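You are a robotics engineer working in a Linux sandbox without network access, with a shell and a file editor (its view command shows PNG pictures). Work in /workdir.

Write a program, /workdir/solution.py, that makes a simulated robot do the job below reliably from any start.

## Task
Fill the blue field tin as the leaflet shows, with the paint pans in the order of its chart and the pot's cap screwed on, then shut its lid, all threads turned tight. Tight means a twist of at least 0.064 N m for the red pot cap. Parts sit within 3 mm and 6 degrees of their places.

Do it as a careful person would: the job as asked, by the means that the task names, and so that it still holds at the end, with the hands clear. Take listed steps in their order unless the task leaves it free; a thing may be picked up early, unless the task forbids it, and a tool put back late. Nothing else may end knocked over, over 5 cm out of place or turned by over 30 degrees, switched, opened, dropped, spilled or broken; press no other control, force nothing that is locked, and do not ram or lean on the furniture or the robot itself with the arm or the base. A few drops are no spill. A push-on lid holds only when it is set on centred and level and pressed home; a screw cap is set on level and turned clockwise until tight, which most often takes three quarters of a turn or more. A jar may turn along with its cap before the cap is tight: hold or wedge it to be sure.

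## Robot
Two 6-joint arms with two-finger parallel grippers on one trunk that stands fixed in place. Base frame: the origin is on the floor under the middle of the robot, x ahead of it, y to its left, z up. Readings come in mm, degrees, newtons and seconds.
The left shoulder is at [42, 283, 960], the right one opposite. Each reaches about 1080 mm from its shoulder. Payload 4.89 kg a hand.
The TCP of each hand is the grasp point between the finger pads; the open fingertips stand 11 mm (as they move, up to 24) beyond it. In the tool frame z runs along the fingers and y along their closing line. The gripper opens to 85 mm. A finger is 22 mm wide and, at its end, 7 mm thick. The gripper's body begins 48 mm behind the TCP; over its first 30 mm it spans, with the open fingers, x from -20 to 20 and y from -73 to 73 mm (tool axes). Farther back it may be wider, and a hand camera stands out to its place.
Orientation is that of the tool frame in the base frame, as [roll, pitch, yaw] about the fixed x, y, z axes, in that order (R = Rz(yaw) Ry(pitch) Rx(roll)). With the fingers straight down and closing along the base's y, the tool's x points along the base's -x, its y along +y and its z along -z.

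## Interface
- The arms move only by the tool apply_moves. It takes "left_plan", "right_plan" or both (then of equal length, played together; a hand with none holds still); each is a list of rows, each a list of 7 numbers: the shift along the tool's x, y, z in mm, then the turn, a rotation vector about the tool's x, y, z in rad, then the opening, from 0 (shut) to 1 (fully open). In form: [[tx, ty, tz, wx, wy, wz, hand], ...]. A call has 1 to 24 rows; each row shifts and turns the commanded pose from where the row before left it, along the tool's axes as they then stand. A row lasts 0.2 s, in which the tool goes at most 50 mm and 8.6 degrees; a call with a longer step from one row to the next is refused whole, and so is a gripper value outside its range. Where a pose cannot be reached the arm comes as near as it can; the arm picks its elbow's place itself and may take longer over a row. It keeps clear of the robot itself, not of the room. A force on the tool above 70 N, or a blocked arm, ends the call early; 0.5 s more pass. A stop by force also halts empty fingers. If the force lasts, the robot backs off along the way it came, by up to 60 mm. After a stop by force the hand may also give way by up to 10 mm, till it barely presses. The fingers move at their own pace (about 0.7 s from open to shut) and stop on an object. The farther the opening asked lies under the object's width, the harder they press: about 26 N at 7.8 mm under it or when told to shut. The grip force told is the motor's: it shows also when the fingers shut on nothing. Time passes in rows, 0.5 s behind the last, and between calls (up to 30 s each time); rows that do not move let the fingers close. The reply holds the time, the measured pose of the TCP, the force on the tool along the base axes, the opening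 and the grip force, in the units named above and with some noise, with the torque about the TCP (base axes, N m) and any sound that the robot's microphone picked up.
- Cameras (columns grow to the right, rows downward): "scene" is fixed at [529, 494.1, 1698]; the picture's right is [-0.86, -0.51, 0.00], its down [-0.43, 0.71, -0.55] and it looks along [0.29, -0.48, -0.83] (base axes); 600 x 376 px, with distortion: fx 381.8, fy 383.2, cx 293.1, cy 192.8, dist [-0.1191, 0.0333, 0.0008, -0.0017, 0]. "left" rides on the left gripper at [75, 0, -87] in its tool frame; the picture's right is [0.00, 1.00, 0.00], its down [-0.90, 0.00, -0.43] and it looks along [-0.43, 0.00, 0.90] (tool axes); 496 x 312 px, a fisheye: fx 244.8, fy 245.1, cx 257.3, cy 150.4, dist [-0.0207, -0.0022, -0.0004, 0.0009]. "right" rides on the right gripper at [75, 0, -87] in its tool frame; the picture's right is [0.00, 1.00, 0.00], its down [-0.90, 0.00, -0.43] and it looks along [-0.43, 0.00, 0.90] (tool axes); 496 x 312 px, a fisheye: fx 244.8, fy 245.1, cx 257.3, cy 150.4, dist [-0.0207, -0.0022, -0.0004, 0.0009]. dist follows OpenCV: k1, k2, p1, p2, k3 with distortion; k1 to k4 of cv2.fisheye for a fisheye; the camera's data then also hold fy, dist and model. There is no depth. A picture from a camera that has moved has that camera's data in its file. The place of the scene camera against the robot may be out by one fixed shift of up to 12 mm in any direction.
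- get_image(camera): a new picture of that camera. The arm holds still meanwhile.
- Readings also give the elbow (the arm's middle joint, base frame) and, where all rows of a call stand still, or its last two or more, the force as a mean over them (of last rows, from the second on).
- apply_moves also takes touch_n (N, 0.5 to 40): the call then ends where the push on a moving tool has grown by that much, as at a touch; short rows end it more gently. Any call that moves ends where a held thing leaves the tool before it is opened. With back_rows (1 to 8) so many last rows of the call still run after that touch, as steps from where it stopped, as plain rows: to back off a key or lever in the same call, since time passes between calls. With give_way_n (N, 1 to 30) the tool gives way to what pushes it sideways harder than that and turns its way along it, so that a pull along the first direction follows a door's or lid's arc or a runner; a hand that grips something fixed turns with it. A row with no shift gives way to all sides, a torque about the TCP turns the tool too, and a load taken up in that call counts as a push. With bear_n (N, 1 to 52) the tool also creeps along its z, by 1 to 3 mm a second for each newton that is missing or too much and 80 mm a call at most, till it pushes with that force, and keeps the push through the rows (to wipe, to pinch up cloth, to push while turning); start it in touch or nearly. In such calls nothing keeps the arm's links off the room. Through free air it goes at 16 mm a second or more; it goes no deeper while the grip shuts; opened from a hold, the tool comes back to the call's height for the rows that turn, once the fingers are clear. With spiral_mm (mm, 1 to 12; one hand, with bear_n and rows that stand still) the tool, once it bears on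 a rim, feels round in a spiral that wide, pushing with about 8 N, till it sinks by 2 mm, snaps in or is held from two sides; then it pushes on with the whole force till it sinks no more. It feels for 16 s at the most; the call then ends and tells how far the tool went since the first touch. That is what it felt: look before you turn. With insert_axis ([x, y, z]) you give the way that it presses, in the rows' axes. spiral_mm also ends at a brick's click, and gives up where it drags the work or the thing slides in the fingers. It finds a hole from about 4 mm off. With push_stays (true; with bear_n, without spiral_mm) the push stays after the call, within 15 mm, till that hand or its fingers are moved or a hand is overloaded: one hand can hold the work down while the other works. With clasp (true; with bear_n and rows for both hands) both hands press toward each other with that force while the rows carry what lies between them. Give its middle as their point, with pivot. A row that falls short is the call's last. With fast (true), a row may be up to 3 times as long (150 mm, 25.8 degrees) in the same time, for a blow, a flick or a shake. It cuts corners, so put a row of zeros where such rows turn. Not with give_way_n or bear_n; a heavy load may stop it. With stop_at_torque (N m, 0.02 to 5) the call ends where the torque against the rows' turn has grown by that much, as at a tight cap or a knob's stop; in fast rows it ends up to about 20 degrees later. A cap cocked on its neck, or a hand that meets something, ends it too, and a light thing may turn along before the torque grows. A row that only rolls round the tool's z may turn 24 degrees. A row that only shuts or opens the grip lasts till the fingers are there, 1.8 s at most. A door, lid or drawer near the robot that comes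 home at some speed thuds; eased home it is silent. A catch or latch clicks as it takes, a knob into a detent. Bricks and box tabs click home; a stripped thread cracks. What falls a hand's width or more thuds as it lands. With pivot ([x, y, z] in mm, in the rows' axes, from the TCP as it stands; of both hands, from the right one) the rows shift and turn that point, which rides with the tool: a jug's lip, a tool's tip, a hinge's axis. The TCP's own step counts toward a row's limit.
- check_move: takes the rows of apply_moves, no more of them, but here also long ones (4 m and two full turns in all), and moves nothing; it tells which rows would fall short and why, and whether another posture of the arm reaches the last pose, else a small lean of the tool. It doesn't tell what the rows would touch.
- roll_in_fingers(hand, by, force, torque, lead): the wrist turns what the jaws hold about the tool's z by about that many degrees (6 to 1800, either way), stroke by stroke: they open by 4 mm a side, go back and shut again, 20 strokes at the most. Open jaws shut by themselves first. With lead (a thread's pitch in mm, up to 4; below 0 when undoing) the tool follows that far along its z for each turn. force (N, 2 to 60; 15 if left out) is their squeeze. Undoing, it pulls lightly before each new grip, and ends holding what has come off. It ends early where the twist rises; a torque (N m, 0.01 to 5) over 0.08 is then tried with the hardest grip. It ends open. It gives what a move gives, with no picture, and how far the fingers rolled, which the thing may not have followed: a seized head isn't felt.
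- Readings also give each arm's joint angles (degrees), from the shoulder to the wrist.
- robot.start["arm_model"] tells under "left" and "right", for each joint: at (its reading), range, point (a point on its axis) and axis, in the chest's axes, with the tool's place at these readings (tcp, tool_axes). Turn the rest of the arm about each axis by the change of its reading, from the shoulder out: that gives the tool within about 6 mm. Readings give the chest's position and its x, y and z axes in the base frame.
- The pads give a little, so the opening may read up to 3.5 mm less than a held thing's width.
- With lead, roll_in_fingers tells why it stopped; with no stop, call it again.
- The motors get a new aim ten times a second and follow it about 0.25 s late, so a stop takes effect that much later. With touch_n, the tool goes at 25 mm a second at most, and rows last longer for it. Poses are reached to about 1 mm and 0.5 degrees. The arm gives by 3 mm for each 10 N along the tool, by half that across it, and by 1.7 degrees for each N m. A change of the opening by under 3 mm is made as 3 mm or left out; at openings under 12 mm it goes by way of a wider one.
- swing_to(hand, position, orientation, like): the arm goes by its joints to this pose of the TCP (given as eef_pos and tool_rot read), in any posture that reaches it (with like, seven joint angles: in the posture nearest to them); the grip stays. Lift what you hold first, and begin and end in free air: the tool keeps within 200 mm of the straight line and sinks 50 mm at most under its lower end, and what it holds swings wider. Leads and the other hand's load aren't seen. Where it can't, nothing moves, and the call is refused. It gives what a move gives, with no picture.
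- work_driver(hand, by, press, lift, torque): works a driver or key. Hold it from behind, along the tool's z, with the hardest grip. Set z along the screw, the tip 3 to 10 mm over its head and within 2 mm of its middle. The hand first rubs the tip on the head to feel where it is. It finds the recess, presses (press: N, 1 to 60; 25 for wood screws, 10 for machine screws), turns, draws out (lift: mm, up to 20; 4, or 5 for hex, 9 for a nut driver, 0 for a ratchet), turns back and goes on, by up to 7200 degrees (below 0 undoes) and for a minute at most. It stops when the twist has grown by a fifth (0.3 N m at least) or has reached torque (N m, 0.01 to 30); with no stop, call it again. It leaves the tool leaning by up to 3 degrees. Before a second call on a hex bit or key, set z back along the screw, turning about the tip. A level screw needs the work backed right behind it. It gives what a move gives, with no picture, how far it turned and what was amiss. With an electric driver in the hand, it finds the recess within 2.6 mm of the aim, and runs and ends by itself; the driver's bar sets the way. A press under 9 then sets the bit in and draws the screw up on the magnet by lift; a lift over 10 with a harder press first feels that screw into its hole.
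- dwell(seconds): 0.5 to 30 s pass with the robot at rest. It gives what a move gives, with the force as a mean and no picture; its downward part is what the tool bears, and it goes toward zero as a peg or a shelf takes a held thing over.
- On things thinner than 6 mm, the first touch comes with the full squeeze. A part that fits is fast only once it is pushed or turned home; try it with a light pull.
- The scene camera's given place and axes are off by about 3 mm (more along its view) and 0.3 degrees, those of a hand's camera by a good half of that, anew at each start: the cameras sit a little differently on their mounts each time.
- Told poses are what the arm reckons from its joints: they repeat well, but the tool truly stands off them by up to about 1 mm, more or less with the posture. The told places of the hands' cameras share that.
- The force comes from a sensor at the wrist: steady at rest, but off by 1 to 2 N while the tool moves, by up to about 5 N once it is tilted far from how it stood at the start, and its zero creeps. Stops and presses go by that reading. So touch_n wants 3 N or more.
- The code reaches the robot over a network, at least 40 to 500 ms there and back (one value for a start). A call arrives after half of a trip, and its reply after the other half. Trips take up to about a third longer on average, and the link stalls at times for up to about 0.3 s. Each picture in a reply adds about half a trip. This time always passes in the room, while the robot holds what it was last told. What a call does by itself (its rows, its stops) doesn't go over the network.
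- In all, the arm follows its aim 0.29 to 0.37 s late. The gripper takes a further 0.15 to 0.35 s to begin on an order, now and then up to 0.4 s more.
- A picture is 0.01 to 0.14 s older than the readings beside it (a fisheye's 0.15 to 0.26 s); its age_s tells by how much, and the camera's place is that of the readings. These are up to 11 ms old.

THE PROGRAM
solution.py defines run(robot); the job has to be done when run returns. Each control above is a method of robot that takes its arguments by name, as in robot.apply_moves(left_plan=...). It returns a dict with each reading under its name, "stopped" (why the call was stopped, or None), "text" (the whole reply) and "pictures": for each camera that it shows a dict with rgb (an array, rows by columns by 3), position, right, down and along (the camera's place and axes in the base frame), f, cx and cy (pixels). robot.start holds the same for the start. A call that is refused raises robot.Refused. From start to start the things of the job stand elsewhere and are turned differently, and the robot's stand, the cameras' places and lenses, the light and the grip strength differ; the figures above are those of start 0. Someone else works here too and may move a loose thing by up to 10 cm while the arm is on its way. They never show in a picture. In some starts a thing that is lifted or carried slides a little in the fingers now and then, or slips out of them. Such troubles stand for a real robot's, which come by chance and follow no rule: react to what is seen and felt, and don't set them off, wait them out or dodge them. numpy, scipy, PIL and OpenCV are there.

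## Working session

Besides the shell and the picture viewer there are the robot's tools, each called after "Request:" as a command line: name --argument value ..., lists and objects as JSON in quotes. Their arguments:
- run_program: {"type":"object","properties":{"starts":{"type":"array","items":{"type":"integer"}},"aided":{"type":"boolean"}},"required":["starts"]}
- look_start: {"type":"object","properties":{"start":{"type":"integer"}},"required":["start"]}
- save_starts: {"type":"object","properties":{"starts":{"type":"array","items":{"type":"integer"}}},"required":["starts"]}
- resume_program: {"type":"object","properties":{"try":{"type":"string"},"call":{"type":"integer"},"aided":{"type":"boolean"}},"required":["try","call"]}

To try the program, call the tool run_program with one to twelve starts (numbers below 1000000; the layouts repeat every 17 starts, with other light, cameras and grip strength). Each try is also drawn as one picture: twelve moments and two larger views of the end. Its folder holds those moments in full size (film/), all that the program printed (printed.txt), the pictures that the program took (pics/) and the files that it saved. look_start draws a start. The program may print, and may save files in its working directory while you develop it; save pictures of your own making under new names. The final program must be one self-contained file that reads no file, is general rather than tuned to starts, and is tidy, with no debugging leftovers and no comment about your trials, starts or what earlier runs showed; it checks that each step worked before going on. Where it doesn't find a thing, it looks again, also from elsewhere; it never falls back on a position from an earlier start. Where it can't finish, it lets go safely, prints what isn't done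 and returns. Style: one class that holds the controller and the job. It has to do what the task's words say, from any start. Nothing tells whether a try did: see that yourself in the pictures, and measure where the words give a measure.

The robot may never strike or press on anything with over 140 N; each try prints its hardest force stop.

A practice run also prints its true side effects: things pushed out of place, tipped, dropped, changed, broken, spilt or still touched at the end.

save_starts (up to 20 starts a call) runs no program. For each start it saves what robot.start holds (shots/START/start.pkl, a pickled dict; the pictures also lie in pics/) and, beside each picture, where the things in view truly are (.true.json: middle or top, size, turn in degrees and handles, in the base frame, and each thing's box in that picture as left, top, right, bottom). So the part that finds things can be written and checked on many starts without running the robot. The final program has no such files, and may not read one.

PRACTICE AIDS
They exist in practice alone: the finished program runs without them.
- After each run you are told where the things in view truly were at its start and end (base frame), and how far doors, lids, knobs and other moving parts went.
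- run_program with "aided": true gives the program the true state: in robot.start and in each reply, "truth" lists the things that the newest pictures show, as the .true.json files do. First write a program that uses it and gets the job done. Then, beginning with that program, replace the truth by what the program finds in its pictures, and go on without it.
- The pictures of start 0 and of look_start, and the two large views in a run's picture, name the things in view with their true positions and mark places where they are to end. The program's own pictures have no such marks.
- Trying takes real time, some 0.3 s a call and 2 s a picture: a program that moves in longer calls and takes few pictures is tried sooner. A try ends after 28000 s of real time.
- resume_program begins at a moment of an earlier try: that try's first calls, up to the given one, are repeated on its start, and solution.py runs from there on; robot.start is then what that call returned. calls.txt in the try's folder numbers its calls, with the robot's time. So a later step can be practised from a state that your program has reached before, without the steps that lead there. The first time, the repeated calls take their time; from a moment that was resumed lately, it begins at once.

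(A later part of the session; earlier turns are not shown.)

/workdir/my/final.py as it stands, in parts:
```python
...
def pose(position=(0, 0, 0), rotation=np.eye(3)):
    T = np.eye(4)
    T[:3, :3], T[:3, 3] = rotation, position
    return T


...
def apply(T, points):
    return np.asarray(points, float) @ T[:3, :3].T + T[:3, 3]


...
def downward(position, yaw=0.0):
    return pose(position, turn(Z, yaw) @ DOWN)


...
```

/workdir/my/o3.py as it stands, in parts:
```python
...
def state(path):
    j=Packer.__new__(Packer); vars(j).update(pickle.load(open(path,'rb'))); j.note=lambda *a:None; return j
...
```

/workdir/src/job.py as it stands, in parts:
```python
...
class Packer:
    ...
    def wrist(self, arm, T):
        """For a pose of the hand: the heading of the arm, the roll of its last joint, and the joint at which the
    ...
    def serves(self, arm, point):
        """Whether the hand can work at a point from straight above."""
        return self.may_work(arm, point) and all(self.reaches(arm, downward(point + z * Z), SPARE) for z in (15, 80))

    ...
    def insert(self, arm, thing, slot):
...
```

```bash
cd /workdir && cat src/dev.py my/t.py my/n.sh my/a3.py my/x5.py build.sh final.sh; ls runs | tail -20; ls runs/029_start79; sed -n 548,575p runs/029_start79/calls.txt | cut -c1-260
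```

```text
import pickle, time, os, traceback
np.set_printoptions(precision=1, suppress=True, linewidth=200)
T0 = time.time(); LOG = []; OUT = []; CALLS = [0]
def _note(self, *a):
    OUT.append('%4d %5.0f ' % (CALLS[0], self.reply.get('clock', 0)) + 'p%-3d ' % (len(LOG) - 1) + ' '.join('%.2f' % x if isinstance(x, float) else str(x).replace('array', '').replace('np.float64', '') for x in a))
def _log(self, arm, picture):
    LOG.append(dict(pic=picture, h=arm.name, w=arm.width, error=arm.error, mount=arm.mount, call=CALLS[0], truth=self.robot.truth, tin=self.tin, held=arm.held if arm.load else None,
                    things=[(t.kind, t.pose, t is arm.load) for t in self.things], mat=self.mat, lid=self.lid))
def _save(self, name):
    os.makedirs('state', exist_ok=True)
    for a in self.arms.values(): a.chart = None
    pickle.dump({k: v for k, v in vars(self).items() if k != 'robot'}, open('state/%d.pkl' % CALLS[0], 'wb')); self.note('SAVED', name)
Packer.note, Packer.log, Packer.save = _note, _log, _save
class Spy:
    def __init__(s, r): s.r = r; s.start = r.start; s.Refused = r.Refused; s.truth = None
    def __getattr__(s, n):
        f = getattr(s.r, n)
        def g(**k):
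            r = f(**k); CALLS[0] += 1; s.truth = r.get('truth')
            if r.get('stopped') and 'as much as was asked' not in r['stopped'] or 'sound' in r['text'].lower() or 'heard' in r['text'].lower(): OUT.append('%4d      REPLY %s' % (CALLS[0], ' | '.join(l for l in r['text'].split('\n') if not l.startswith(('left_', 'right_', 'chest', 'clock')))[:400]))
            return r
        return g
def run(robot):
    spy = Spy(robot)
    try:
        if RESUME:
            job = Packer.__new__(Packer); vars(job).update(pickle.load(open(RESUME[0], 'rb'))); job.robot = spy; CALLS[0] = RESUME[1]
            RESUME[2](job)
        else:
            job = Packer(spy); job.run()
        robot.get_image(camera='scene')
    except Exception:
        OUT.append(traceback.format_exc()); print(traceback.format_exc()[-600:])
    finally:
        pickle.dump(LOG, open('log.pkl', 'wb')); open('notes.txt', 'w').write('\n'.join(OUT) + '\n')
        print('real %.0f s, %d calls, %d pictures' % (time.time() - T0, CALLS[0], len(LOG)))
RESUME = None
import sys,pickle,json; sys.path.insert(0,'src')
from core import *
def V(run,n,mount=np.eye(4),w=None):
    d=pickle.load(open(f'{run}/{n}.pkl','rb'))
    p=d["pic"]; told=pose(p["position"],np.array([p["right"],p["down"],p["along"]]).T)
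    return make_view(p,told@inverse(NOM),w or d.get("w",36),mount)
def overlay(v,edges,k=3,mask=None,win=None,reach=1.5):
    im=cv2.resize(v.rgb[:,:,::-1],None,fx=k,fy=k,interpolation=cv2.INTER_CUBIC)
    m=match(v,edges,reach,mask or ())
    if len(m[0]):
        for p,o,t in zip(project(v,m[0]),m[2],m[3]):
            c=(0,255,0) if t>.5 and abs(o)<.8 else (0,0,255) if t>.5 else (255,0,255)
            cv2.circle(im,tuple(np.round(((p+.5)*k-.5)*4).astype(int)),4,c,-1,shift=2)
    if win is not None:
        u=project(v,win[0]); r=win[1]; im=np.pad(im,((r*k,r*k),(r*k,r*k),(0,0)))
        u=np.clip(u,0,[495,311]); a,b=int(u[0]*k),int(u[1]*k); im=im[b:b+2*r*k,a:a+2*r*k]
    return im
def tile(ims,n):
    ims=list(ims)
    while len(ims)%n: ims.append(np.zeros_like(ims[0]))
    return np.vstack([np.hstack(ims[i:i+n]) for i in range(0,len(ims),n)])
np.set_printoptions(precision=2,suppress=True,linewidth=200)
NOM=pose([75,0,-87],turn(Y,-25.5)@turn(Z,90))
CAL=pickle.load(open('my/cal.pkl','rb'))
TINE=np.vstack([hollow(rectangle(58.4,113.5),4,13.4,WHITE,5,8),(lambda o:o[o[:,0]<60])(solid(rectangle(61.3,116.2),0.8,13.4,-WHITE,5,8))])
def rect(v,T,xr,yr,z,res):
    x,y=np.meshgrid(np.arange(xr[1],xr[0],-res),np.arange(yr[1],yr[0],-res),indexing='ij')
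    u=project(v,apply(T,np.stack([x,y,0*x+z],-1))).astype(np.float32)
    return cv2.remap(v.rgb.astype(np.float32),u[...,0],u[...,1],cv2.INTER_CUBIC),sample(v.mask,u)
def ticks(im,xr,yr,res,step=10):
    im=np.ascontiguousarray(np.clip(im,0,255).astype(np.uint8)[:,:,::-1])
    for y in range(-500,500,step):
        for x in range(-500,500,step):
            u,v=int(round((yr[1]-y)/res)),int(round((xr[1]-x)/res))
            if 0<=u<im.shape[1] and 0<=v<im.shape[0]:
                im[max(v-1,0):v+2,u]=im[v,max(u-1,0):u+2]=(0,0,255)
                if v<step/res: cv2.putText(im,str(y),(u-10,12),0,.4,(0,200,255),1)
                if u<step/res: cv2.putText(im,str(x),(2,v+4),0,.4,(0,200,255),1)
    return im
def bundle(edges_of,x,sd,items,reaches=(3,2,1.5,1,1,1),show=False):
    """items: list of (view, mask); edges_of(x,i) gives world edges for item i"""
    x0=np.array(x,float); x=x0.copy(); sd=np.array(sd,float)
    for reach in reaches:
        Js,os,ts=[],[],[]
        for i,(v,m) in enumerate(items):
            E=edges_of(x,i); r=match(v,E,reach,v.mask if m is None else m)
            if r is None: continue
            p,n,o,t=r; idx=np.array([np.argmin(np.abs(E[:,:3]-a).sum(1)) for a in p])
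            J=np.stack([(n*(edges_of(x+1e-4*e,i)[idx,:3]-p)).sum(1)/1e-4 for e in np.eye(len(x))],1)
            Js.append(J); os.append(o); ts.append(t)
        J,o,t=np.vstack(Js),np.concatenate(os),np.concatenate(ts); d=0*x
        for _ in range(4):
            w=t/(1+((o-J@d)/reach)**2)**2; H=(J.T*w)@J+np.diag(1/sd**2); d=np.linalg.solve(H,J.T@(w*o)-(x-x0)/sd**2)
        x=x+d
        if show: print(reach,x,np.median(np.abs(o-J@d)))
    return x,np.sqrt(np.diag(np.linalg.inv(H))),np.median(np.abs(o-J@d))
def tin_views():
    views=[]
    for key,(T,M) in CAL.items():
        h='left' if key.endswith('left') else 'right'; run=key[:-len(h)]
        names=[f'tin{k}' for k in (0,1,2,3,4,5,6,7,8,9,10,11,12,13)] if '004' in key else [f'{h}_tin{k}' for k in range(3)]
        for n in names:
            v=V(run,n,M,85 if '004' in key else None); T2,s=fit(TINE,T,[v],[.3,.1,.01,.01,.01,.1],(1,1)); views.append((v,T2))
    return views

def load(run):
    D=pickle.load(open(run+'/data.pkl','rb')); out=[]; T={}
    for l in D['log']:
        a=D['arms'][l['h']]; v=make_view(l['pic'],camera_pose(l['pic'])@inverse(a['mount']),l['w'],a['error']); v.h=l['h']; v.tag=l['tag']; v.truth=l['truth']; v.log=l; out.append(v)
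        for t in l['truth'] or []: T[t['name']]=t
    for t in D['truth'] or []: T.setdefault(t['name'],t)
    return out,D['arms'],T

def LOG(run):
    import glob
    run=glob.glob(f'runs/{run}*')[0] if not run.startswith('runs') else run
    out=[]
    for l in pickle.load(open(run+'/log.pkl','rb')):
        v=make_view(l['pic'],camera_pose(l['pic'])@inverse(l['mount']),l['w'],l['error']); v.l=l; out.append(v)
        v.mat=l['mat'] and mat_colour(v,l['mat'],np.vstack([moved_boxes(l["tin"],tin_boxes(l.get("lid",118)))]+[moved_boxes(P,KINDS[k].box) for k,P,h in l['things']]))
    return out
def show(v,k=2,tin=False,win=None,things=True):
    l=v.l; E=[placed(v.tool@l['held'] if held else T,KINDS[kind].edges) for kind,T,held in l['things']] if things else []
    if tin: E.append(placed(l['tin'],TIN_EDGES))
    if not E: E=[placed(pose([0,0,9000]),TIN_EDGES)]
    return overlay(v,np.vstack(E),k,win=win)
grep -v "found\|colour gap\|SAVED" runs/$1*/notes.txt | sed 's/stopped in row//; s/the commanded pose.*//' | cut -c1-${2:-170}
import sys; sys.path.insert(0,'my')
from t import *
L=LOG(sys.argv[1]); idx=eval(sys.argv[2]); n=int(sys.argv[3])
ims=[]
for i in idx:
    if i<len(L):
        im=np.ascontiguousarray(L[i].rgb[:,:,::-1]); cv2.putText(im,str(i),(5,20),0,.6,(0,255,255),1); ims.append(im)
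cv2.imwrite('pics/a3.png',tile(ims,n))
def _short(self):
    left, right = self.arms.values()
    for arm in (right, left):
        self.go(arm, downward([460, 420 * arm.side, 1040]))
    self.search_tin(left)
    self.set_grip(left, 24); self.search_tin(left)
    self.go(left, downward([460, 420, 1040]))
    self.set_grip(right, 24); self.search_tin(right)
    print('\n'.join(OUT))
Packer.run = _short
cd /workdir; cat src/core.py src/job.py src/dev.py $1 > solution.py; python -c "import ast;ast.parse(open('solution.py').read())"
cd /workdir; cat src/head.py src/core.py src/job.py | grep -v '#dev$' > ${1:-solution.py}; python -c "import ast;ast.parse(open('${1:-solution.py}').read())"
027_start61
027_start62
027_start63
027_start64
027_start65
027_start66
027_start67
027_start69
027_start70
028_start0
029_start68
029_start71
029_start73
029_start75
029_start76
029_start77
029_start79
029_start80
029_start82
029_start96
calls.txt
film
film.png
log.pkl
notes.txt
pics
printed.txt
solution.py
state
548 1317.1 s apply_moves
549 1318.8 s apply_moves
550 1320.3 s apply_moves
551 1322.9 s apply_moves
552 1326.0 s apply_moves
553 1328.9 s apply_moves
554 1330.2 s apply_moves
555 1331.5 s apply_moves
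556 1332.8 s apply_moves
557 1334.1 s apply_moves
558 1335.4 s apply_moves
559 1336.7 s apply_moves
560 1338.0 s apply_moves
561 1339.3 s apply_moves
562 1340.7 s apply_moves
563 1342.0 s apply_moves
564 1343.3 s apply_moves
565 1344.7 s apply_moves
566 1346.0 s apply_moves
567 1347.2 s apply_moves
568 1348.6 s apply_moves
569 1351.1 s apply_moves
570 1355.0 s apply_moves
571 1356.5 s apply_moves
572 1358.0 s apply_moves
573 1360.3 s apply_moves
574 1366.1 s apply_moves
575 1368.2 s apply_moves
```

```bash
cd /workdir && python my/a3.py 029_start79 '[124,125,126,127,128,151,152,153,154]' 3; for r in runs/029* runs/027*; do echo $r; grep -E "PLAN cap|stiff|stroke|check cap" $r/notes.txt | cut -c1-150 | tail -9; done; cat runs/029_start79/printed.txt | head -40
```

```text
runs/029_start68
 466   806 p110 PLAN cap right True 0.01 flat [ 0.  -0.   0.   1.8] [ 0. -0.  0.  0.] 42.00 [ 0.   0.  21.7]
 483   835 p113 stroke [ 29.  -88.5  51.2] -100.10 [-2.7  0.7  8. ] [-13.  10.   2.]
 491   859 p113 stroke [ 29.8 -86.   45.3] -100.10 [-5.6 -0.8  7. ] [-8.  8.  3.]
 498   878 p113 stroke [ 29.4 -86.6  46.2] -100.20 [-2.9 -3.7  8.4] [3. 6. 2.]
 505   892 p113 stiff [ 29.5 -86.4  47.7] 74.10 [-8.  0. -9.]
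 521   917 p115 check cap 0.96 [-0.1 -0.2 -0.  -0.  -0.   0. ]
 532   936 p120 check cap 0.95 [-0.2 -0.  -0.1  0.   0.   0. ]
runs/029_start71
 466   862 p110 PLAN cap right True 4.96 flat [10.   0.4 -0.  92.2] [ -0.  -10.    0.   -0.1] 42.00 [-0.3  0.  23.8]
 483   893 p113 stroke [ 29.2 -83.3  53.6] -99.88 [-1.1 -0.2  8. ] [-18.   4.   3.]
 491   914 p113 stroke [ 28.  -87.5  46.6] -100.20 [0.2 0.3 7.7] [4. 0. 1.]
 499   937 p113 stroke [ 28.5 -87.7  46.7] -99.90 [-0.4  0.2  7.6] [ 8. -2.  1.]
 506   952 p113 stiff [ 29.  -87.7  47.7] 74.00 [ -8.   5. -10.]
 520   974 p115 check cap 0.98 [-0.1 -0.  -0.3 -0.  -0.  -0. ]
 531   993 p120 check cap 0.96 [-0.   0.  -0.3  0.   0.  -0. ]
runs/029_start73
 488   937 p101 PLAN cap right True 0.02 flat [-0.   0.   0.   2.7] [ 0.  -0.   0.  -0.7] 42.00 [ 0.   0.  21.7]
 505   970 p104 stroke [ 28.7 -88.1  51.7] -100.70 [-0.3 -0.7  8.6] [ 0. -7.  0.]
 513   993 p104 stroke [ 28.8 -88.1  47.1] -100.60 [-1.6 -4.9  7.8] [-7.  6.  2.]
 520  1014 p104 stroke [ 28.8 -87.6  46. ] -100.80 [0.6 0.9 8.5] [ 1. -1.  0.]
 527  1030 p104 stiff [ 28.9 -87.4  47.7] 72.70 [-1. -7. -8.]
 539  1050 p106 check cap 0.96 [ 0.2 -0.4 -0.1 -0.  -0.  -0. ]
 550  1071 p111 check cap 0.95 [ 0.4 -0.1 -0.4  0.   0.  -0. ]
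runs/029_start75
 468   867 p110 PLAN cap right True 0.30 flat [ -0.    0.    0.  -58.9] [-0.  -0.   0.  -0.1] 42.00 [ 0.   0.  21.7]
 486   900 p113 stroke [ 29.2 -86.7  51.2] -99.90 [-0.7 -1.1  6.5] [10.  5.  1.]
 493   922 p113 stroke [ 29.4 -87.3  45.9] -100.30 [ 0.3 -0.2  6.8] [7. 3. 3.]
 501   944 p113 stroke [ 29.9 -87.1  45.4] -99.90 [-0.3 -0.2  7.7] [ 8. -6.  3.]
 508   959 p113 stiff [ 29.5 -87.1  47.6] 72.40 [13. -2. -8.]
 527   990 p115 check cap 0.97 [-0.2 -0.2 -0.2 -0.  -0.   0. ]
 538  1010 p120 check cap 0.97 [-0.2 -0.2 -0.1 -0.   0.  -0. ]
runs/029_start76
 575  1083 p138 PLAN cap right False 6.16  [ 0.1  2.5 -0.  -5.1] [-0. -5.  0. -0.] 42.00 [-0.7  0.  23.9]
 606  1144 p144 PLAN cap right True 0.22 flat [-0.   0.   0.  44.2] [-0.  -0.   0.  -0.3] 42.00 [ 0.   0.  21.7]
 624  1177 p147 stroke [ 29.  -87.   51.5] -100.00 [-1.1 -3.1  8.7] [ 18. -20.   2.]
 632  1197 p147 stroke [ 29.4 -86.9  46. ] -100.20 [-2.6 -2.2  6.2] [17. -9.  0.]
 640  1219 p147 stroke [ 29.2 -87.   46.6] -100.20 [-3.7 -6.9  7.8] [ 3. -8.  1.]
 647  1233 p147 stiff [ 28.8 -87.4  47.5] 73.00 [ 20. -18.  -8.]
 661  1256 p149 check cap 0.97 [-0.1 -0.  -0.5  0.  -0.  -0. ]
 672  1275 p154 check cap 0.95 [-0.1 -0.2 -0.1  0.   0.  -0. ]
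runs/029_start77
 419   859 p96  PLAN cap right True 0.01 flat [ 0.  -0.   0.   1.8] [-0.  -0.   0.   0.1] 42.00 [ 0.   0.  21.7]
 435   893 p99  stroke [ 29.4 -87.2  51.6] -99.90 [-1.2 -0.3  6.7] [-3. 10.  3.]
 442   914 p99  stroke [ 29.8 -87.   46.2] -100.30 [-1.   1.4  7. ] [3. 5. 1.]
 450   940 p99  stroke [ 30.2 -86.6  45.6] -99.60 [-1.8  0.9  8.7] [-1.  0. -1.]
 457   957 p99  stiff [ 30.7 -86.6  48.2] 73.80 [-8.  3. -7.]
 470   982 p101 check cap 0.97 [-0.2 -0.1 -0.2 -0.  -0.   0. ]
 481  1005 p106 check cap 0.95 [-0.3 -0.2  0.1 -0.   0.   0. ]
runs/029_start79
 535  1289 p123 PLAN cap right True 4.36  [19.6  0.3 -0.  87.3] [ 10.   -0.2   0.  -91.4] 42.00 [ 0.3  0.  21.8]
 553  1329 p126 stiff [-29.4  90.7  52.3] 123.15 [6. 9. 4.]
 568  1349 p126 stroke [-45.3  79.3  52.1] 95.78 [5.9 5.8 7.7] [ 9. -3.  2.]
 574  1366 p126 stroke [-44.3  76.8  46.7] 78.80 [ 1.4 -1.3  8.8] [12.  0.  1.]
 580  1385 p126 stroke [-43.4  77.5  47.4] 78.90 [-2.  -2.2  7.3] [15.  1.  3.]
 586  1402 p126 stroke [-44.2  78.1  46.7] 78.70 [ 0.8 -3.1  7.6] [-2. -5.  3.]
 592  1419 p126 stiff [-43.2  77.8  47.9] 101.20 [13. -6. -4.]
runs/029_start80
 457   919 p106 PLAN cap right True 0.01 flat [ 0.   0.  -0.  -1.3] [-0. -0.  0.  0.] 42.00 [ 0.   0.  21.7]
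 475   954 p109 stroke [ 29.2 -87.9  51.3] -100.00 [-3.5 -3.1  7.7] [16.  3.  0.]
 483   976 p109 stroke [ 30.2 -86.4  46.4] -100.20 [-3.6  1.3  5.6] [15. 14. -1.]
 491   999 p109 stroke [ 28.9 -87.3  46. ] -100.60 [-2.  -6.1  9.4] [-13.  -3.   0.]
 497  1013 p109 stiff [ 29.4 -87.   47.9] 78.00 [ 13.   2. -10.]
 512  1040 p111 check cap 0.98 [-0.1 -0.1 -0.4  0.  -0.   0. ]
 523  1063 p116 check cap 0.97 [-0.3 -0.2  0.1 -0.   0.  -0. ]
runs/029_start82
 513   910 p112 PLAN cap right True 0.10 flat [ -0.   -0.    0.  -18.6] [-0.   0.   0.   0.5] 42.00 [ 0.   0.  21.7]
 531   944 p115 stroke [ 30.  -87.6  51. ] -99.30 [-2.7  0.6  6.8] [-1. 17.  0.]
 539   967 p115 stroke [ 30.3 -87.1  46.5] -99.60 [0.9 1.7 7.4] [ 5. 13.  0.]
 546   986 p115 stroke [ 30.5 -86.8  46.3] -99.50 [-0.1  0.7 10.3] [ 0.  5. -1.]
 553  1000 p115 stiff [ 30.2 -86.9  47.8] 75.00 [ -1.  11. -11.]
 568  1024 p117 check cap 0.95 [-0.1 -0.3  0.4 -2.5 -2.2  0. ]
 579  1044 p122 check cap 0.88 [-0.2 -0.1  0.3 -2.6  1.2 -0. ]
runs/029_start96
 652  1275 p151 PLAN cap right True 4.48  [ 20.8  -0.    0.  -91. ] [10.  -0.2  0.  88.9] 42.00 [-0.3  0.  21.8]
 670  1304 p154 stroke [-28.3  83.3  51.5] 78.92 [-2.2 -0.5  7.7] [-4.  7. -2.]
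 676  1320 p154 stroke [-27.4  87.9  47.1] 79.00 [-2.7  0.7  7.1] [-7.  3. -1.]
 682  1336 p154 stroke [-27.3  88.2  47. ] 78.80 [-1.2 -0.7  6.7] [ 0.  1. -2.]
 688  1350 p154 stroke [-27.1  87.6  46.4] 78.90 [0.6 4.1 8.1] [  4. -13.  -1.]
 694  1366 p154 stroke [-27.1  87.3  47. ] 79.10 [-3.7 -0.9  7.6] [-2.  6. -2.]
 700  1379 p154 stiff [-27.6  87.6  47.4] 148.40 [ 0. -4. -9.]
 714  1406 p156 check cap 0.93 [-0.3  0.5 -0.5 -0.   0.   0. ]
 726  1430 p161 check cap 0.94 [-0.1  0.4 -0.2 -0.   0.   0. ]
runs/027_start56
 458   804 p99  PLAN cap right True 0.01 flat [-0.  -0.   0.  -0.2] [-0. -0.  0.  0.] 42.00 [ 0.   0.  21.7]
 476   838 p102 stroke [ 28.8 -87.4  52.1] -99.70 [-1.  -0.2  9. ] [-4.  0.  2.]
 484   858 p102 stroke [ 27.8 -87.3  47.1] -99.90 [6.1 5.1 7.9] [ 9. -5.  3.]
 492   879 p102 stroke [ 27.5 -88.1  46.9] -99.80 [ 1.7 -2.4  8.3] [-10. -25.   1.]
 498   893 p102 stiff [ 27.6 -88.4  48.4] 74.80 [-9.  6. -8.]
 510   913 p104 check cap 0.95 [-0.1 -0.2 -0.1 -2.5 -1.   0. ]
runs/027_start61
 460   853 p108 PLAN cap right True 0.01 flat [-0.  0.  0. -1.] [ 0.   0.  -0.   0.1] 42.00 [ 0.   0.  21.7]
 478   887 p111 stroke [ 29.6 -87.5  50.6] -99.90 [-1.7 -0.5  8.9] [ 0. 14.  2.]
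 485   907 p111 stroke [ 29.7 -87.5  46.2] -99.90 [-2.2 -0.1  6.6] [-4.  7.  1.]
 493   930 p111 stroke [ 30.1 -86.2  46.1] -99.70 [-2.2 -2.3  9. ] [-1.  3.  3.]
 500   946 p111 stiff [ 30.4 -86.7  47.2] 77.10 [ 2. -9. -6.]
 514   970 p113 check cap 0.97 [ 0.2  0.1 -0.6 -1.2 -1.3 -0. ]
 525   990 p118 check cap 0.96 [-0.  -0.  -0.1  0.4  1.1 -0. ]
runs/027_start62
runs/027_start63
 586  1003 p119 PLAN cap right True 0.01 flat [-0.   0.   0.  -0.2] [-0.  -0.   0.   1.4] 42.00 [ 0.   0.  21.7]
 602  1031 p122 stroke [ 30.3 -87.2  51. ] -98.40 [ 1.8 -0.6  6.5] [ 5. -2.  1.]
 610  1051 p122 stroke [ 31.5 -85.2  46.8] -98.70 [-4.  -1.7  6.5] [-10.   3.   1.]
 618  1072 p122 stroke [ 30.4 -85.6  46.1] -98.90 [ 1.1 -1.   7.9] [  9. -12.   2.]
 625  1086 p122 stiff [ 30.7 -85.3  48.1] 74.10 [-7. -2. -7.]
 638  1106 p124 check cap 0.97 [ 0.1  0.1 -0.6  1.6  0.8 -0. ]
 649  1125 p129 check cap 0.94 [-0.2 -0.   0.2  1.   0.9  0. ]
runs/027_start64
 558  1104 p117 PLAN cap right True 0.02 flat [-0.  0.  0.  2.] [-0.   0.   0.   0.1] 42.00 [ 0.   0.  21.7]
 575  1136 p120 stroke [ 28.5 -87.8  51.8] -99.70 [ 0.6 -2.4  7.8] [-12.   1.   3.]
 582  1156 p120 stroke [ 28.9 -87.3  46.8] -99.70 [0.7 0.9 8.3] [-7. 11.  2.]
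 589  1178 p120 stroke [ 29.  -87.4  47. ] -100.00 [-0.4 -0.3  7.3] [3. 7. 4.]
 596  1193 p120 stiff [ 29.1 -87.4  48. ] 74.70 [-5.  6. -2.]
 609  1215 p122 check cap 0.97 [-0.  -0.  -0.3 -1.6 -1.2 -0. ]
 620  1236 p127 check cap 0.95 [ 0.   0.  -0.1 -1.2  1.1 -0. ]
runs/027_start65
 456   815 p97  PLAN cap right True 0.11 flat [  0.    0.   -0.  -21.2] [ 0.  -0.   0.   0.4] 42.00 [ 0.   0.  21.7]
 474   852 p100 stroke [ 29.6 -88.1  51.3] -99.40 [-1.2  0.   6.7] [-7. 12.  3.]
 482   874 p100 stroke [ 28.8 -86.8  46.1] -99.80 [ 1.2 -1.   6.9] [-21.   8.   3.]
 489   896 p100 stroke [ 29.6 -86.7  46.4] -99.50 [-0.2  0.9  8.8] [-5. 13.  2.]
 495   910 p100 stiff [ 29.5 -87.   47.5] 74.70 [-14.  20.  -9.]
 508   931 p102 check cap 0.98 [-0.  -0.2 -0.1  2.1 -0.5 -0. ]
runs/027_start66
 417   692 p96  PLAN cap right True 4.64 flat [ 4.7 -8.8  0.  27.9] [  0.  -10.    0.    0.1] 42.00 [-0.3  0.  23.8]
 434   722 p99  stroke [ 30.3 -82.9  52.6] -99.70 [-0.8 -2.2  8.2] [ 1. -4.  0.]
 442   744 p99  stroke [ 28.7 -87.2  46.3] -100.10 [ 0.1 -1.9  7. ] [2. 3. 1.]
 449   765 p99  stroke [ 29.4 -87.   46.6] -99.90 [-1.1 -2.7  8.2] [5. 1. 0.]
 455   778 p99  stiff [ 29.5 -87.9  48.4] 74.90 [ 8. 15. -9.]
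 470   802 p101 check cap 0.97 [-0.  -0.2  0.1  0.8 -1.6  0. ]
 481   820 p106 check cap 0.95 [-0.  -0.2 -0.2 -0.3  0.2  0. ]
runs/027_start67
 450   752 p109 PLAN cap right True 0.01 flat [-0.  -0.   0.   0.8] [-0.  -0.   0.  -0.1] 42.00 [ 0.   0.  21.7]
 468   781 p112 stroke [ 29.2 -87.8  51.7] -100.10 [ 1.8 -0.9  8.7] [3. 6. 2.]
 476   801 p112 stroke [ 29.8 -86.8  46.7] -99.80 [-2.6 -4.3  7.7] [-5. 13.  3.]
 483   822 p112 stroke [ 30.2 -86.3  47. ] -100.10 [0.7 0.9 8.5] [11. 14.  2.]
 490   836 p112 stiff [ 30.2 -86.   48.4] 74.70 [ 5. 11. -8.]
 502   854 p114 check cap 0.98 [ 0.  -0.1 -0.2  1.2 -1.8 -0. ]
 513   873 p119 check cap 0.95 [-0.1 -0.2 -0.1 -0.5  1.6  0. ]
runs/027_start69
 464   738 p99  PLAN cap right True 0.29 flat [ 0.   0.  -0.  57.9] [-0.   0.   0.  -0.3] 42.00 [ 0.   0.  21.7]
 481   764 p102 stroke [ 28.4 -88.3  51.5] -100.50 [-2.4  0.   8.3] [-14.   9.   1.]
 489   787 p102 stroke [ 29.8 -87.4  45.3] -100.70 [-4.   1.2  7.9] [-13.  20.   2.]
 497   806 p102 stroke [ 29.9 -87.6  46.5] -100.30 [-1.5  0.3  7.3] [-11.  11.   2.]
 504   820 p102 stiff [ 29.6 -88.3  48.4] 75.50 [-17.  12.  -8.]
 519   843 p104 check cap 0.98 [ 0.1 -0.2  0.   0.3 -1.2 -0. ]
 530   861 p109 check cap 0.93 [ 0.3 -0.2 -0.   1.4 -1.3  0. ]
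runs/027_start70
 497   872 p109 PLAN cap right True 0.01 flat [ 0.  -0.   0.  -0.8] [ 0.  -0.   0.  -0.4] 42.00 [ 0.   0.  21.7]
 514   901 p112 stroke [ 28.4 -87.8  51.4] -100.30 [0.8 0.3 7.7] [ 5. -3.  2.]
 521   921 p112 stroke [ 29.1 -87.9  46.8] -100.50 [-1.  -2.5  7.2] [-4.  9.  0.]
 529   942 p112 stroke [ 30.  -87.3  46.9] -100.20 [-0.3  2.4  7.1] [0. 2. 2.]
 535   956 p112 stiff [ 30.  -86.8  47.7] 74.80 [ 3.  6. -8.]
 548   977 p114 check cap 0.95 [ 0.1 -0.2 -0.7 -3.1 -1.2  0. ]
 559   996 p119 check cap 0.92 [-0.1 -0.3 -0.4 -1.3 -0.3 -0. ]
Trying again: the right hand did not get through: stopped in row 20 (right hand): the held thing left the tool; the commanded pose is now the measured one.
Trying again: the fingers did not shut well on the sponge.
Trying again: the tin is not where it was.
Trying again: the tin is not where it was.
Trying again: the tin is not where it was.
Trying again: the tin is not where it was.
Trying again: the tin is not where it was.
Trying again: the tin is not where it was.
Trying again: the tin is not where it was.
Trying again: the tin is not where it was.
Trying again: the tin is not where it was.
Trying again: the tin is not where it was.
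Trying again: the tin is not where it was.
Trying again: the tin is not where it was.
Giving up: the cap could not be put in.
Not done: the cap is not in its place; the brush is not in its place; the lid is not shut.
real 2565 s, 789 calls, 194 pictures
```

View /workdir/pics/a3.png

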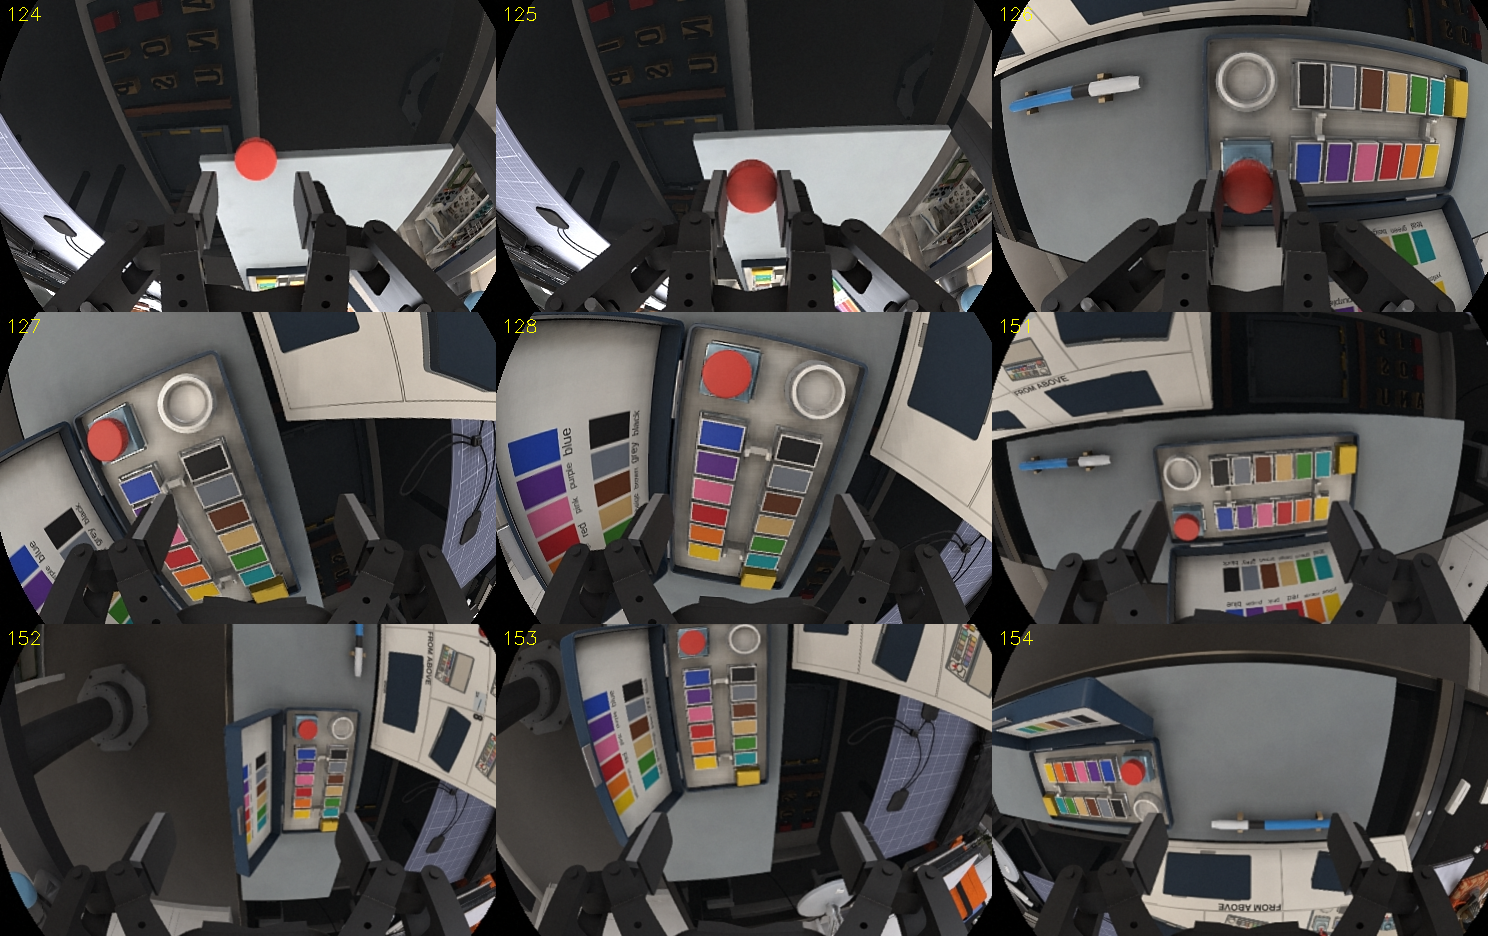

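```bash
cd /workdir && cat my/o3.py my/ed.py my/e17.py my/x4.py; ls runs/029_start79/state runs/029_start96/state; grep -n "SAVED" runs/029_start79/notes.txt | tail -6; sh my/n.sh 029_start96 200 | grep -B8 -A8 "no free way"; sh my/n.sh 029_start79 200 | grep -B8 -A14 "shut well"
```

```text
import sys; sys.path.insert(0,'my')
from off import *
def state(path):
    j=Packer.__new__(Packer); vars(j).update(pickle.load(open(path,'rb'))); j.note=lambda *a:None; return j
def chain(j,slot):
    t=j.part_for(slot)
    for k in range(4):
        t0=time.time()
        try: p=j.choose_plan(t,slot)
        except Setback as e: print(slot.name,'FAIL',e,'%.0fs'%(time.time()-t0)); return
        print(slot.name,t.pose[:3,3].round(),p.arm.name,p.direct,'cost %.1f'%p.cost,'lean %.0f %.0f'%(lean_of(t.pose@p.turned@p.grip),lean_of(p.goal@p.grip)),p.goal[:3,3].round(),round(yaw_of(p.goal)),'%.1fs'%(time.time()-t0))
        if p.direct: slot.thing=t; t.pose=p.goal; return
        R=turn(Z,yaw_of(p.goal)); t.pose=pose([*p.goal[:2,3],j.mat.pose[2,3]+half_height(t.kind,R)],R); t.flat=True
if __name__=='__main__':
    j=state('runs/027_start62/state/250.pkl')
    for s in j.slots[6:]: chain(j,s)
    j=state('runs/027_start63/state/297.pkl')
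    for s in j.slots[10:12]: chain(j,s)
import re
def replace_def(path, name, new, method=False):
    s=open(path).read(); ind='    ' if method else ''
    m=re.search(r'^%sdef %s\(.*?(?=^\n*(?:%s)(?:def |class |# ----|[A-Z_]+(?:, [A-Z_]+)* = )|\Z)'%(ind,name,ind+'|' if method else ''),s,re.S|re.M) if False else None
    i=s.index('\n%sdef %s('%(ind,name))+1
    lines=s[i:].split('\n'); n=1
    while n<len(lines) and (lines[n]=='' or lines[n].startswith(ind+' ')): n+=1
    while lines[n-1]=='': n-=1
    j=i+len('\n'.join(lines[:n]))
    open(path,'w').write(s[:i]+new.strip('\n')+s[j:])
def core(name,new): replace_def('src/core.py',name,new)
def job(name,new): replace_def('src/job.py',name,new,True)
def sub(path,a,b,n=1):
    path='src/%s.py'%path; s=open(path).read(); assert s.count(a)>=1,a; assert n==0 or s.count(a)==n,(s.count(a),a); open(path,'w').write(s.replace(a,b))
import sys; sys.path.insert(0,'my')
from ed import *
s=open('src/job.py').read()
i=s.index('    def takers('); j=s.index('    # ---- handling ----')
new='''    def direct_plan(self, arm, thing, slot):
        return None if self.holder else self.plan(arm, thing, self.goals(slot), False, self.under(slot))

    def free_spots(self, arm, taker, thing):
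        """Places on the mat with room for one arm to set a part down and for the same or the other to take it."""
        world = np.vstack([self.blocks([t for t in self.things if t is not thing]), *self.fixtures[2:]])
        ys = np.outer(sorted({arm.side, taker.side}), np.arange(100, 331, 10.0)).ravel()
        chosen = []

        def rating(p):
            room = gap(box(-1, 1, -1, 1, 0, 99, pose(p))[None], world)
            return (room > 22, self.serves(arm, p) + self.serves(taker, p),
                    min(70, room) - 0.02 * np.linalg.norm(p - thing.pose[:3, 3]))

        points = grid(self.mat.pose, np.arange(-90, 61, 10.0), ys, 0).reshape(-1, 3)
        for point in sorted(points, key=rating, reverse=True):
            if all(np.linalg.norm(point - other) > 35 for other in chosen):
                chosen.append(point)
        return chosen[:4]

    def onward_cost(self, arm, thing, slot, T):
        """The cost of taking a part straight to its slot if it lay at the pose T."""
        lying, thing.pose = thing.pose, T
        plan = self.may_work(arm, T[:3, 3]) and self.direct_plan(arm, thing, slot)
        thing.pose = lying
        return plan.cost if plan else np.inf

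    def staging_goals(self, taker, thing, slot, spot, attitudes):
        """Poses, each with a cost, in which to set a part down; from a slant it drops onto its nearest face."""
        kind, goals = KINDS[thing.kind], []
        period, slants = 360 // (kind.turns or 12), [(0, X), *itertools.product((15, 30), (X, -X, Y, -Y))]
        for yaw in range(0, period, 30):
            onward = 0
            if attitudes is UPRIGHT and not self.holder:
                onward = self.onward_cost(taker, thing, slot, pose(spot + kind.size[2] / 2 * Z, turn(Z, yaw)))
                onward = onward if thing.flat and tilt_of(thing.pose) < 45 else min(onward, 40)
            for (slant, axis), more, attitude in itertools.product(slants, range(0, 360, period), attitudes):
                R = turn(Z, yaw + more) @ turn(axis, slant) @ attitude
                goals.append((onward + 0.15 * slant, pose(spot + half_height(thing.kind, R) * Z, R)))
        return sorted((goal for goal in goals if goal[0] < np.inf), key=lambda goal: goal[0])

    def staging_plan(self, arm, thing, slot, attitudes):
        """A plan to set a part aside in one of the attitudes, for the other arm if the slot is far for this one."""
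        takers, plans = [arm], []
        if not (self.holder or self.serves(arm, apply(self.tin, slot.pose[:3, 3]))):
            takers.append(self.other(arm))
        for taker in takers:
            for spot in self.free_spots(arm, taker, thing):
                goals = self.staging_goals(taker, thing, slot, spot, attitudes)
                plan = goals and self.plan(arm, thing, goals, True)
                if plan and plan.cost < 20:
                    return plan
                plans += [plan] if plan else []
        return min(plans, key=lambda plan: plan.cost, default=None)

'''
open('src/job.py','w').write(s[:i]+new+s[j:])
sub('job','''itertools.product(([], UPRIGHT, TOPPLED), arms):
            if not self.may_work(arm, thing.pose[:3, 3]):
''','''itertools.product(([], UPRIGHT, TOPPLED), arms):
            if not self.may_work(arm, thing.pose[:3, 3]) or attitudes is TOPPLED and tilt_of(thing.pose) < 45:
''')
sub('job','''            slot, R = next(s for s in self.slots if s.kind == thing.kind), (downward([0, 0, 0]) @ arm.held)[:3, :3]
            self.set_aside(arm, pose(self.free_spots(arm, thing, slot)[0] + half_height(thing.kind, R) * Z, R))
''','''            R = (downward([0, 0, 0]) @ arm.held)[:3, :3]
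            self.set_aside(arm, pose(self.free_spots(arm, arm, thing)[0] + half_height(thing.kind, R) * Z, R))
''')
sub('job','''            self.take_stock(self.side_of(plan.arm), self.survey_views(plan.arm, self.mat.pose))
''','''            self.use(self.arms_near(plan.goal)[0])
            self.take_stock(self.side_of(self.arm), self.survey_views(self.arm, self.mat.pose))
''')
sub('job','''    def waiting_pose(self, arm):''','''    def other(self, arm):
        return self.arms["right" if arm.name == "left" else "left"]

    def waiting_pose(self, arm):''')
sub('job','''        arm = next(arm for arm in self.arms.values() if arm is not self.holder)
        self.use(arm)
''','''        arm = self.other(self.holder)
        self.use(arm)
''')
def _exp(j):
    j.leaflet=j.fixtures[2:3]
    for a in j.arms.values(): a.force=a.torque=np.zeros(3)
    rng=np.random.default_rng(SEED); slot=j.slots[8]; real=j.insert; n=[0]; T1=time.time()
    def drop(arm,thing,slot):
        n[0]+=1
        if n[0]>DROPS or time.time()-T1>2400: return real(arm,thing,slot)
        p=np.array([rng.uniform(-40,40),rng.uniform(-95,95),0]); yaw=rng.uniform(-90,90); d=turn(Z,rng.choice([90,-90])+rng.uniform(-30,30))@X
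        T=j.tin@downward(p+(CARRY+6.5+23.3)*Z,yaw)
        j.travel(arm,shifted(T,-45*d)); A=arm.aim
        poses=[shifted(A,20*d),shifted(A,40*d),shifted(A,60*d),shifted(A,80*d)]
        steps=[untwist(inverse(a)@b) for a,b in zip([arm.aim]+poses,poses)]
        j.read(j.robot.apply_moves(**{arm.name+'_plan':[[*map(float,s[:3]),0,0,0,44/85] for s in steps]})); arm.aim=poses[-1]; arm.opening=44
        j.move(arm,rest=4); j.look(arm)
        tr=[t for t in j.robot.truth or [] if 'beige' in t['name']]
        j.note('DROPPED at',p,[(apply(inverse(j.tin),t['centre']),t['yaw'],t['tilt']) for t in tr])
        raise Setback('dropped')
    j.insert=drop
    for k in range(DROPS+1):
        try: j.fill(slot)
        except Setback as e: j.note('GAVE UP',e); 
        if slot.thing or time.time()-T1>2800: break
SEED,DROPS=1,8
RESUME=('/workdir/runs/016_start31/state/273.pkl',273,_exp)
runs/029_start79/state:
106.pkl
132.pkl
155.pkl
179.pkl
219.pkl
274.pkl
316.pkl
341.pkl
363.pkl
387.pkl
412.pkl
480.pkl
506.pkl
531.pkl
665.pkl
778.pkl
82.pkl

runs/029_start96/state:
115.pkl
140.pkl
163.pkl
219.pkl
281.pkl
328.pkl
349.pkl
372.pkl
394.pkl
419.pkl
445.pkl
493.pkl
624.pkl
648.pkl
714.pkl
750.pkl
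83.pkl
241: 412   978 p94  SAVED paint pan 12
266: 480  1163 p111 SAVED sponge
276: 506  1219 p116 SAVED dish
286: 531  1277 p121 SAVED pot
351: 665  1567 p150 SAVED cap
366: 778  1890 p192 SAVED cap
 219   419 p52  check paint pan 5 0.89 [ 0.1 -0.3  0.5 -0.   0.  -0.3]
 219   419 p52  PLAN paint pan 6 right True 3.77 flat [ -0.    0.    0.  -65.3] [ 0.   0.  -0.  89.4] 44.00 [10.   0.  23.3]
 223   430 p53  close look 0.91 flat 0.00 [-0.3 -0.9 -0.   0.  -0.  -1.7]
 228   437 p53  gripped 29.90 15.40 [-0.  -0.6  0.   0.   0.   0.1]
 230   439 p54  held 0.88 [-0.7  0.3 -0.4  0.  -0.7  0.1]
 232   444 p55  held 0.45 [-0.5  0.  -0.2 -0.  -3.   0.1]
 232   444 p55  tin 0.80 [-0.5 -1.   0.1]
 238   454 p55  pressed [-0.6  0.5  3.6] [-0.6  0.9 -0.3] [-4.1 -0.5 13.3] [-2. 15. -8.] 89.58
 240   458 p55  SETBACK the right hand has no free way
 248   477 p57  tin 0.72 [ 0.3  1.1 -0.1]
 248   477 p57  new spot (([ 26., -45.,  16.]), 32.00004959106445, 24.000001907348633)
 252   482 p59  inside 0.89 127.64 [ 26.9 -44.   10.7   0.1  -0.2   0.1] 0.28
 256   520 p61  close look 0.88  0.26 [-0.1  0.   0.  -0.5  0.3 -0.2]
 256   520 p61  PLAN paint pan 6 left True 8.92  [ 0.2 -0.1  0.  89.1] [ 0.   0.  -0.  89.3] 38.00 [10.   0.  23.3]
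 258   526 p62  close look 0.88  0.89 [-0.2 -0.2  0.3 -0.7 -0.2  0.2]
 260   529 p62  felt [ 0.5 -0.4 -7.1] [0.9 0.8 0.3]
 264   534 p62  gripped 29.90 15.50 [ 0.2 -0.2 -0.7  0.  -0.2  0. ]
 412   978 p94  check paint pan 12 0.93 [-0.   0.5  1.1 -0.1  0.   0.7]
 412   978 p94  PLAN sponge left False 14.83 flat [ 0.  -0.   0.  38.1] [  0.  -0.   0. -90.] 36.00 [ 4.   0.  22.6]
 414  1000 p95  close look 0.82 flat 0.00 [ 0.5 -0.2 -0.   0.   0.   0.1]
 418  1008 p95  gripped 18.40 11.40 [-0.3  0.  -0.3  0.3 -0.1 -0.1]
 420  1010 p96  held 0.69 [ 1.  -0.4 -0.1 -0.  -2.5 -0.6]
 434  1040 p99  PLAN sponge right True 11.43 flat [ -0.3 -30.    0.   -0.5] [30.  -0.6  0.  88.9] 46.00 [ 9.3  0.  22.1]
 437  1055 p100 close look 0.80 flat 0.00 [-0.1 -0.6  0.5 -0.   0.   0.3]
 441  1062 p100 gripped 24.90 26.30 [-0.5  0.2 -0.4 -0.4  0.1  0. ]
 442  1064 p100 SETBACK the fingers did not shut well on the sponge
 447  1080 p101 tin 0.80 [-0.  -0.2  0. ]
 458  1105 p106 PLAN sponge right True 11.43 flat [ -0.5 -30.    0.   -0.9] [30.  -0.6  0.  88.9] 46.00 [ 9.3  0.  22.1]
 461  1125 p107 close look 0.90 flat 0.01 [ 0.1 -1.   0.5 -0.  -0.  -0.1]
 464  1131 p107 gripped 27.90 6.60 [ 0.1 -0.2 -0.2 -0.4 -0.1  0. ]
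 466  1133 p108 held 0.75 [ 0.2 -0.  -0.1  0.  -4.6 -0. ]
 469  1142 p109 held 0.55 [ 0.1  0.  -0.  -0.  -0.4  0.2]
 469  1142 p109 tin 0.77 [-0.6 -0.3 -0.2]
 474  1153 p109 pressed [0.2 0.1 0.7] [0.1 0.3 0.8] [ 0.   0.2 -0.9] [ 0.  1. -1.] 88.85
 480  1163 p111 tin 0.78 [-0.1  0.6  0.1]
 480  1163 p111 check sponge 0.97 [-0.4 -0.3 -0.7  0.   0.   0.1]
 480  1163 p111 PLAN dish left True 7.95 flat [ 0.1 10.  -0.  -0.3] [-10.    0.2   0.   88.8] 50.00 [ 0.1  0.  24.2]
 484  1175 p112 close look 0.90 flat 0.00 [-0.3  0.3 -0.   0.  -0.  -0.7]
 489  1184 p112 gripped 35.90 30.20 [-0.5  0.  -0.2 -0.1  0.2  0. ]
 491  1186 p113 held 0.81 [-0.5  0.6 -0.1 -0.  -1.2 -0. ]
```

```bash
cd /workdir && for r in 029_start80 029_start82; do sh my/n.sh $r 200 | grep -B6 -A12 "shut well"; echo; done; grep -h gripped runs/029*/notes.txt runs/027*/notes.txt | awk '{print $5, $6}' | sort -n | awk '{k=int($1); c[k]++; if(!(k in lo)||$2<lo[k])lo[k]=$2; if($2>hi[k])hi[k]=$2} END{for(k in c) print k, c[k], lo[k], hi[k]}' | sort -n
cat > my/o5.py <<'E'
import sys; sys.path.insert(0,'my')
from o3 import *
for p in ['runs/029_start79/state/531.pkl','runs/029_start96/state/648.pkl']:
    j=state(p); pt=apply(j.tin,j.slots[15].pose[:3,3]); print(j.tin[:3,3],pt)
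    for a in j.arms.values():
        print(a.name,j.serves(a,pt),[812-np.linalg.norm(np.cross(j.wrist(a,downward(pt+z*Z)).joint[:3,3]-a.shoulder,j.wrist(a,downward(pt+z*Z)).joint[:3,1])) for z in (15,80)])
E
python my/o5.py
```

```text
 148   308 p37  pressed [0.3 0.4 3.6] [-0.1  0.9  0.1] [-2.9  3.4 11.6] [14.  8.  3.] 89.68
 154   317 p39  tin 0.77 [ 0.4 -0.6  0.1]
 154   317 p39  check paint pan 4 0.83 [ 0.3 -0.7  0.8 -1.9 -0.8 -0. ]
 154   317 p39  PLAN paint pan 5 left True 1.71 flat [ 0.  0. -0. 90.] [-0.  -0.   0.  89.9] 44.00 [ 0.   0.  23.3]
 156   320 p40  close look 0.72 flat 0.00 [ 0.9 -0.1 -0.  -0.  -0.  -0.1]
 161   328 p40  gripped 24.40 0.10 [ 0.2 -0.5  0.1  0.1 -0.1  0.1]
 162   330 p40  SETBACK the fingers did not shut well on the pan
 165   337 p41  tin 0.92 [-0.1 -0.  -0. ]
 175   356 p46  PLAN paint pan 5 left True 12.56 flat [-0.  -0.   0.  78.9] [-0.  -0.   0.  89.8] 34.00 [ 0.   0.  23.3]
 177   378 p47  close look 0.85 flat 0.00 [-0.1 -0.3 -0.  -0.  -0.  -0.3]
 182   386 p47  gripped 30.00 21.80 [ 0.1 -0.3  0.4  0.2 -0.3 -0.3]
 184   388 p48  held 0.82 [-1.  -0.  -0.2 -0.  -1.4  0.1]
 186   392 p49  held 0.70 [ 0.  -0.  -0.2 -0.  -0.5  0. ]
 186   392 p49  tin 0.80 [-0.1  0.2  0.1]
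 192   404 p49  pressed [-0.   0.8  3.4] [-0.   0.9 -0.2] [-3.5  4.3 15. ] [14. 21.  1.] 89.97
 198   413 p51  tin 0.78 [ 0.4 -0.4 -0. ]
 198   413 p51  check paint pan 5 0.90 [ 0.3 -0.2  0.4 -0.  -0.   0. ]
 198   413 p51  PLAN paint pan 6 right True 3.48 flat [-0.  0.  0.  5.] [-0.  -0.   0.  89.9] 44.00 [-10.    0.   23.3]
 201   422 p52  close look 0.92 flat 0.00 [-0.1 -0.1 -0.  -0.  -0.  -0. ]

 395      REPLY left joints allow a turn about the tool's z of: [100.0, -240.0] |  15 (left hand): the held thing left the tool; 
 395   687 p84  SETBACK the left hand did not get through:  15 (left hand): the held thing left the tool; 
 404   704 p85  tin 0.89 [-0.2 -0.6  0. ]
 414   721 p90  PLAN sponge left True 0.45 flat [-0.  -0.   0.   0.2] [ -0.   -0.    0.  -89.4] 46.00 [ 0.   0.  21.9]
 416   739 p91  close look 0.98 flat 0.00 [ 0.1 -0.3 -0.   0.  -0.   0.1]
 420   745 p91  gripped 24.30 32.50 [ 0.4 -0.  -0.1  0.2  0.1 -0.1]
 421   746 p91  SETBACK the fingers did not shut well on the sponge
 424   751 p92  tin 0.90 [ 0.2 -0.2  0. ]
 434   767 p97  PLAN sponge left True 0.45 flat [-0.  -0.   0.   0.2] [ -0.   -0.    0.  -89.4] 46.00 [ 0.   0.  21.9]
 436   784 p98  close look 0.94 flat 0.00 [ 0.4 -0.2 -0.   0.  -0.   0.2]
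 440      REPLY left joints allow a turn about the tool's z of: [180.0, -160.0] |  1 (left hand): the held thing left the tool; 
 441      REPLY left joints allow a turn about the tool's z of: [180.0, -160.0] |  1 (left hand): the held thing left the tool; 
 441   793 p98  gripped 30.30 13.60 [-0.2 -0.4 -0.5 -0.  -0.3  0. ]
 443   795 p99  held 0.96 [ 0.2 -0.  -0.2 -0.  -0.8  0.1]
 445   799 p100 held 0.95 [ 0.1 -0.  -0.1 -0.  -0.3  0.1]
 445   799 p100 tin 0.80 [-0.2 -0.3  0. ]
 449   806 p100 pressed [0.1 0.5 4. ] [0.2 0.9 3.5] [0.5 0.8 1.8] [ 2.  8. -2.] -89.20
 455   815 p100 pressed [1.  1.7 2.4] [0.5 1.9 0.2] [-0.6  0.5  3. ] [ 3.  8. -2.] -89.20
 461   823 p102 tin 0.85 [-0.   0.3  0. ]

9 2 14.80 20.60
10 17 13.40 35.20
12 1 0.00 
18 9 11.40 35.00
19 9 15.00 23.30
24 3 0.10 32.50
27 18 6.60 37.10
28 27 5.40 31.90
29 59 14.60 32.20
30 202 12.70 38.40
31 8 16.30 33.80
32 11 13.20 38.40
34 3 13.40 23.90
35 13 11.60 30.20
36 10 11.30 33.30
[867.5 -12.3 758.1] [840.6  75.6 788.6]
left True [np.float64(64.13679905484105), np.float64(53.94397421603071)]
right False [np.float64(-7.7331014187925575), np.float64(-17.042778426492987)]
[867.6 -17.8 757.7] [840.3  70.  788.2]
left True [np.float64(62.063545019186336), np.float64(51.92216295556398)]
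right False [np.float64(-4.428584240435839), np.float64(-13.75375568131733)]
```

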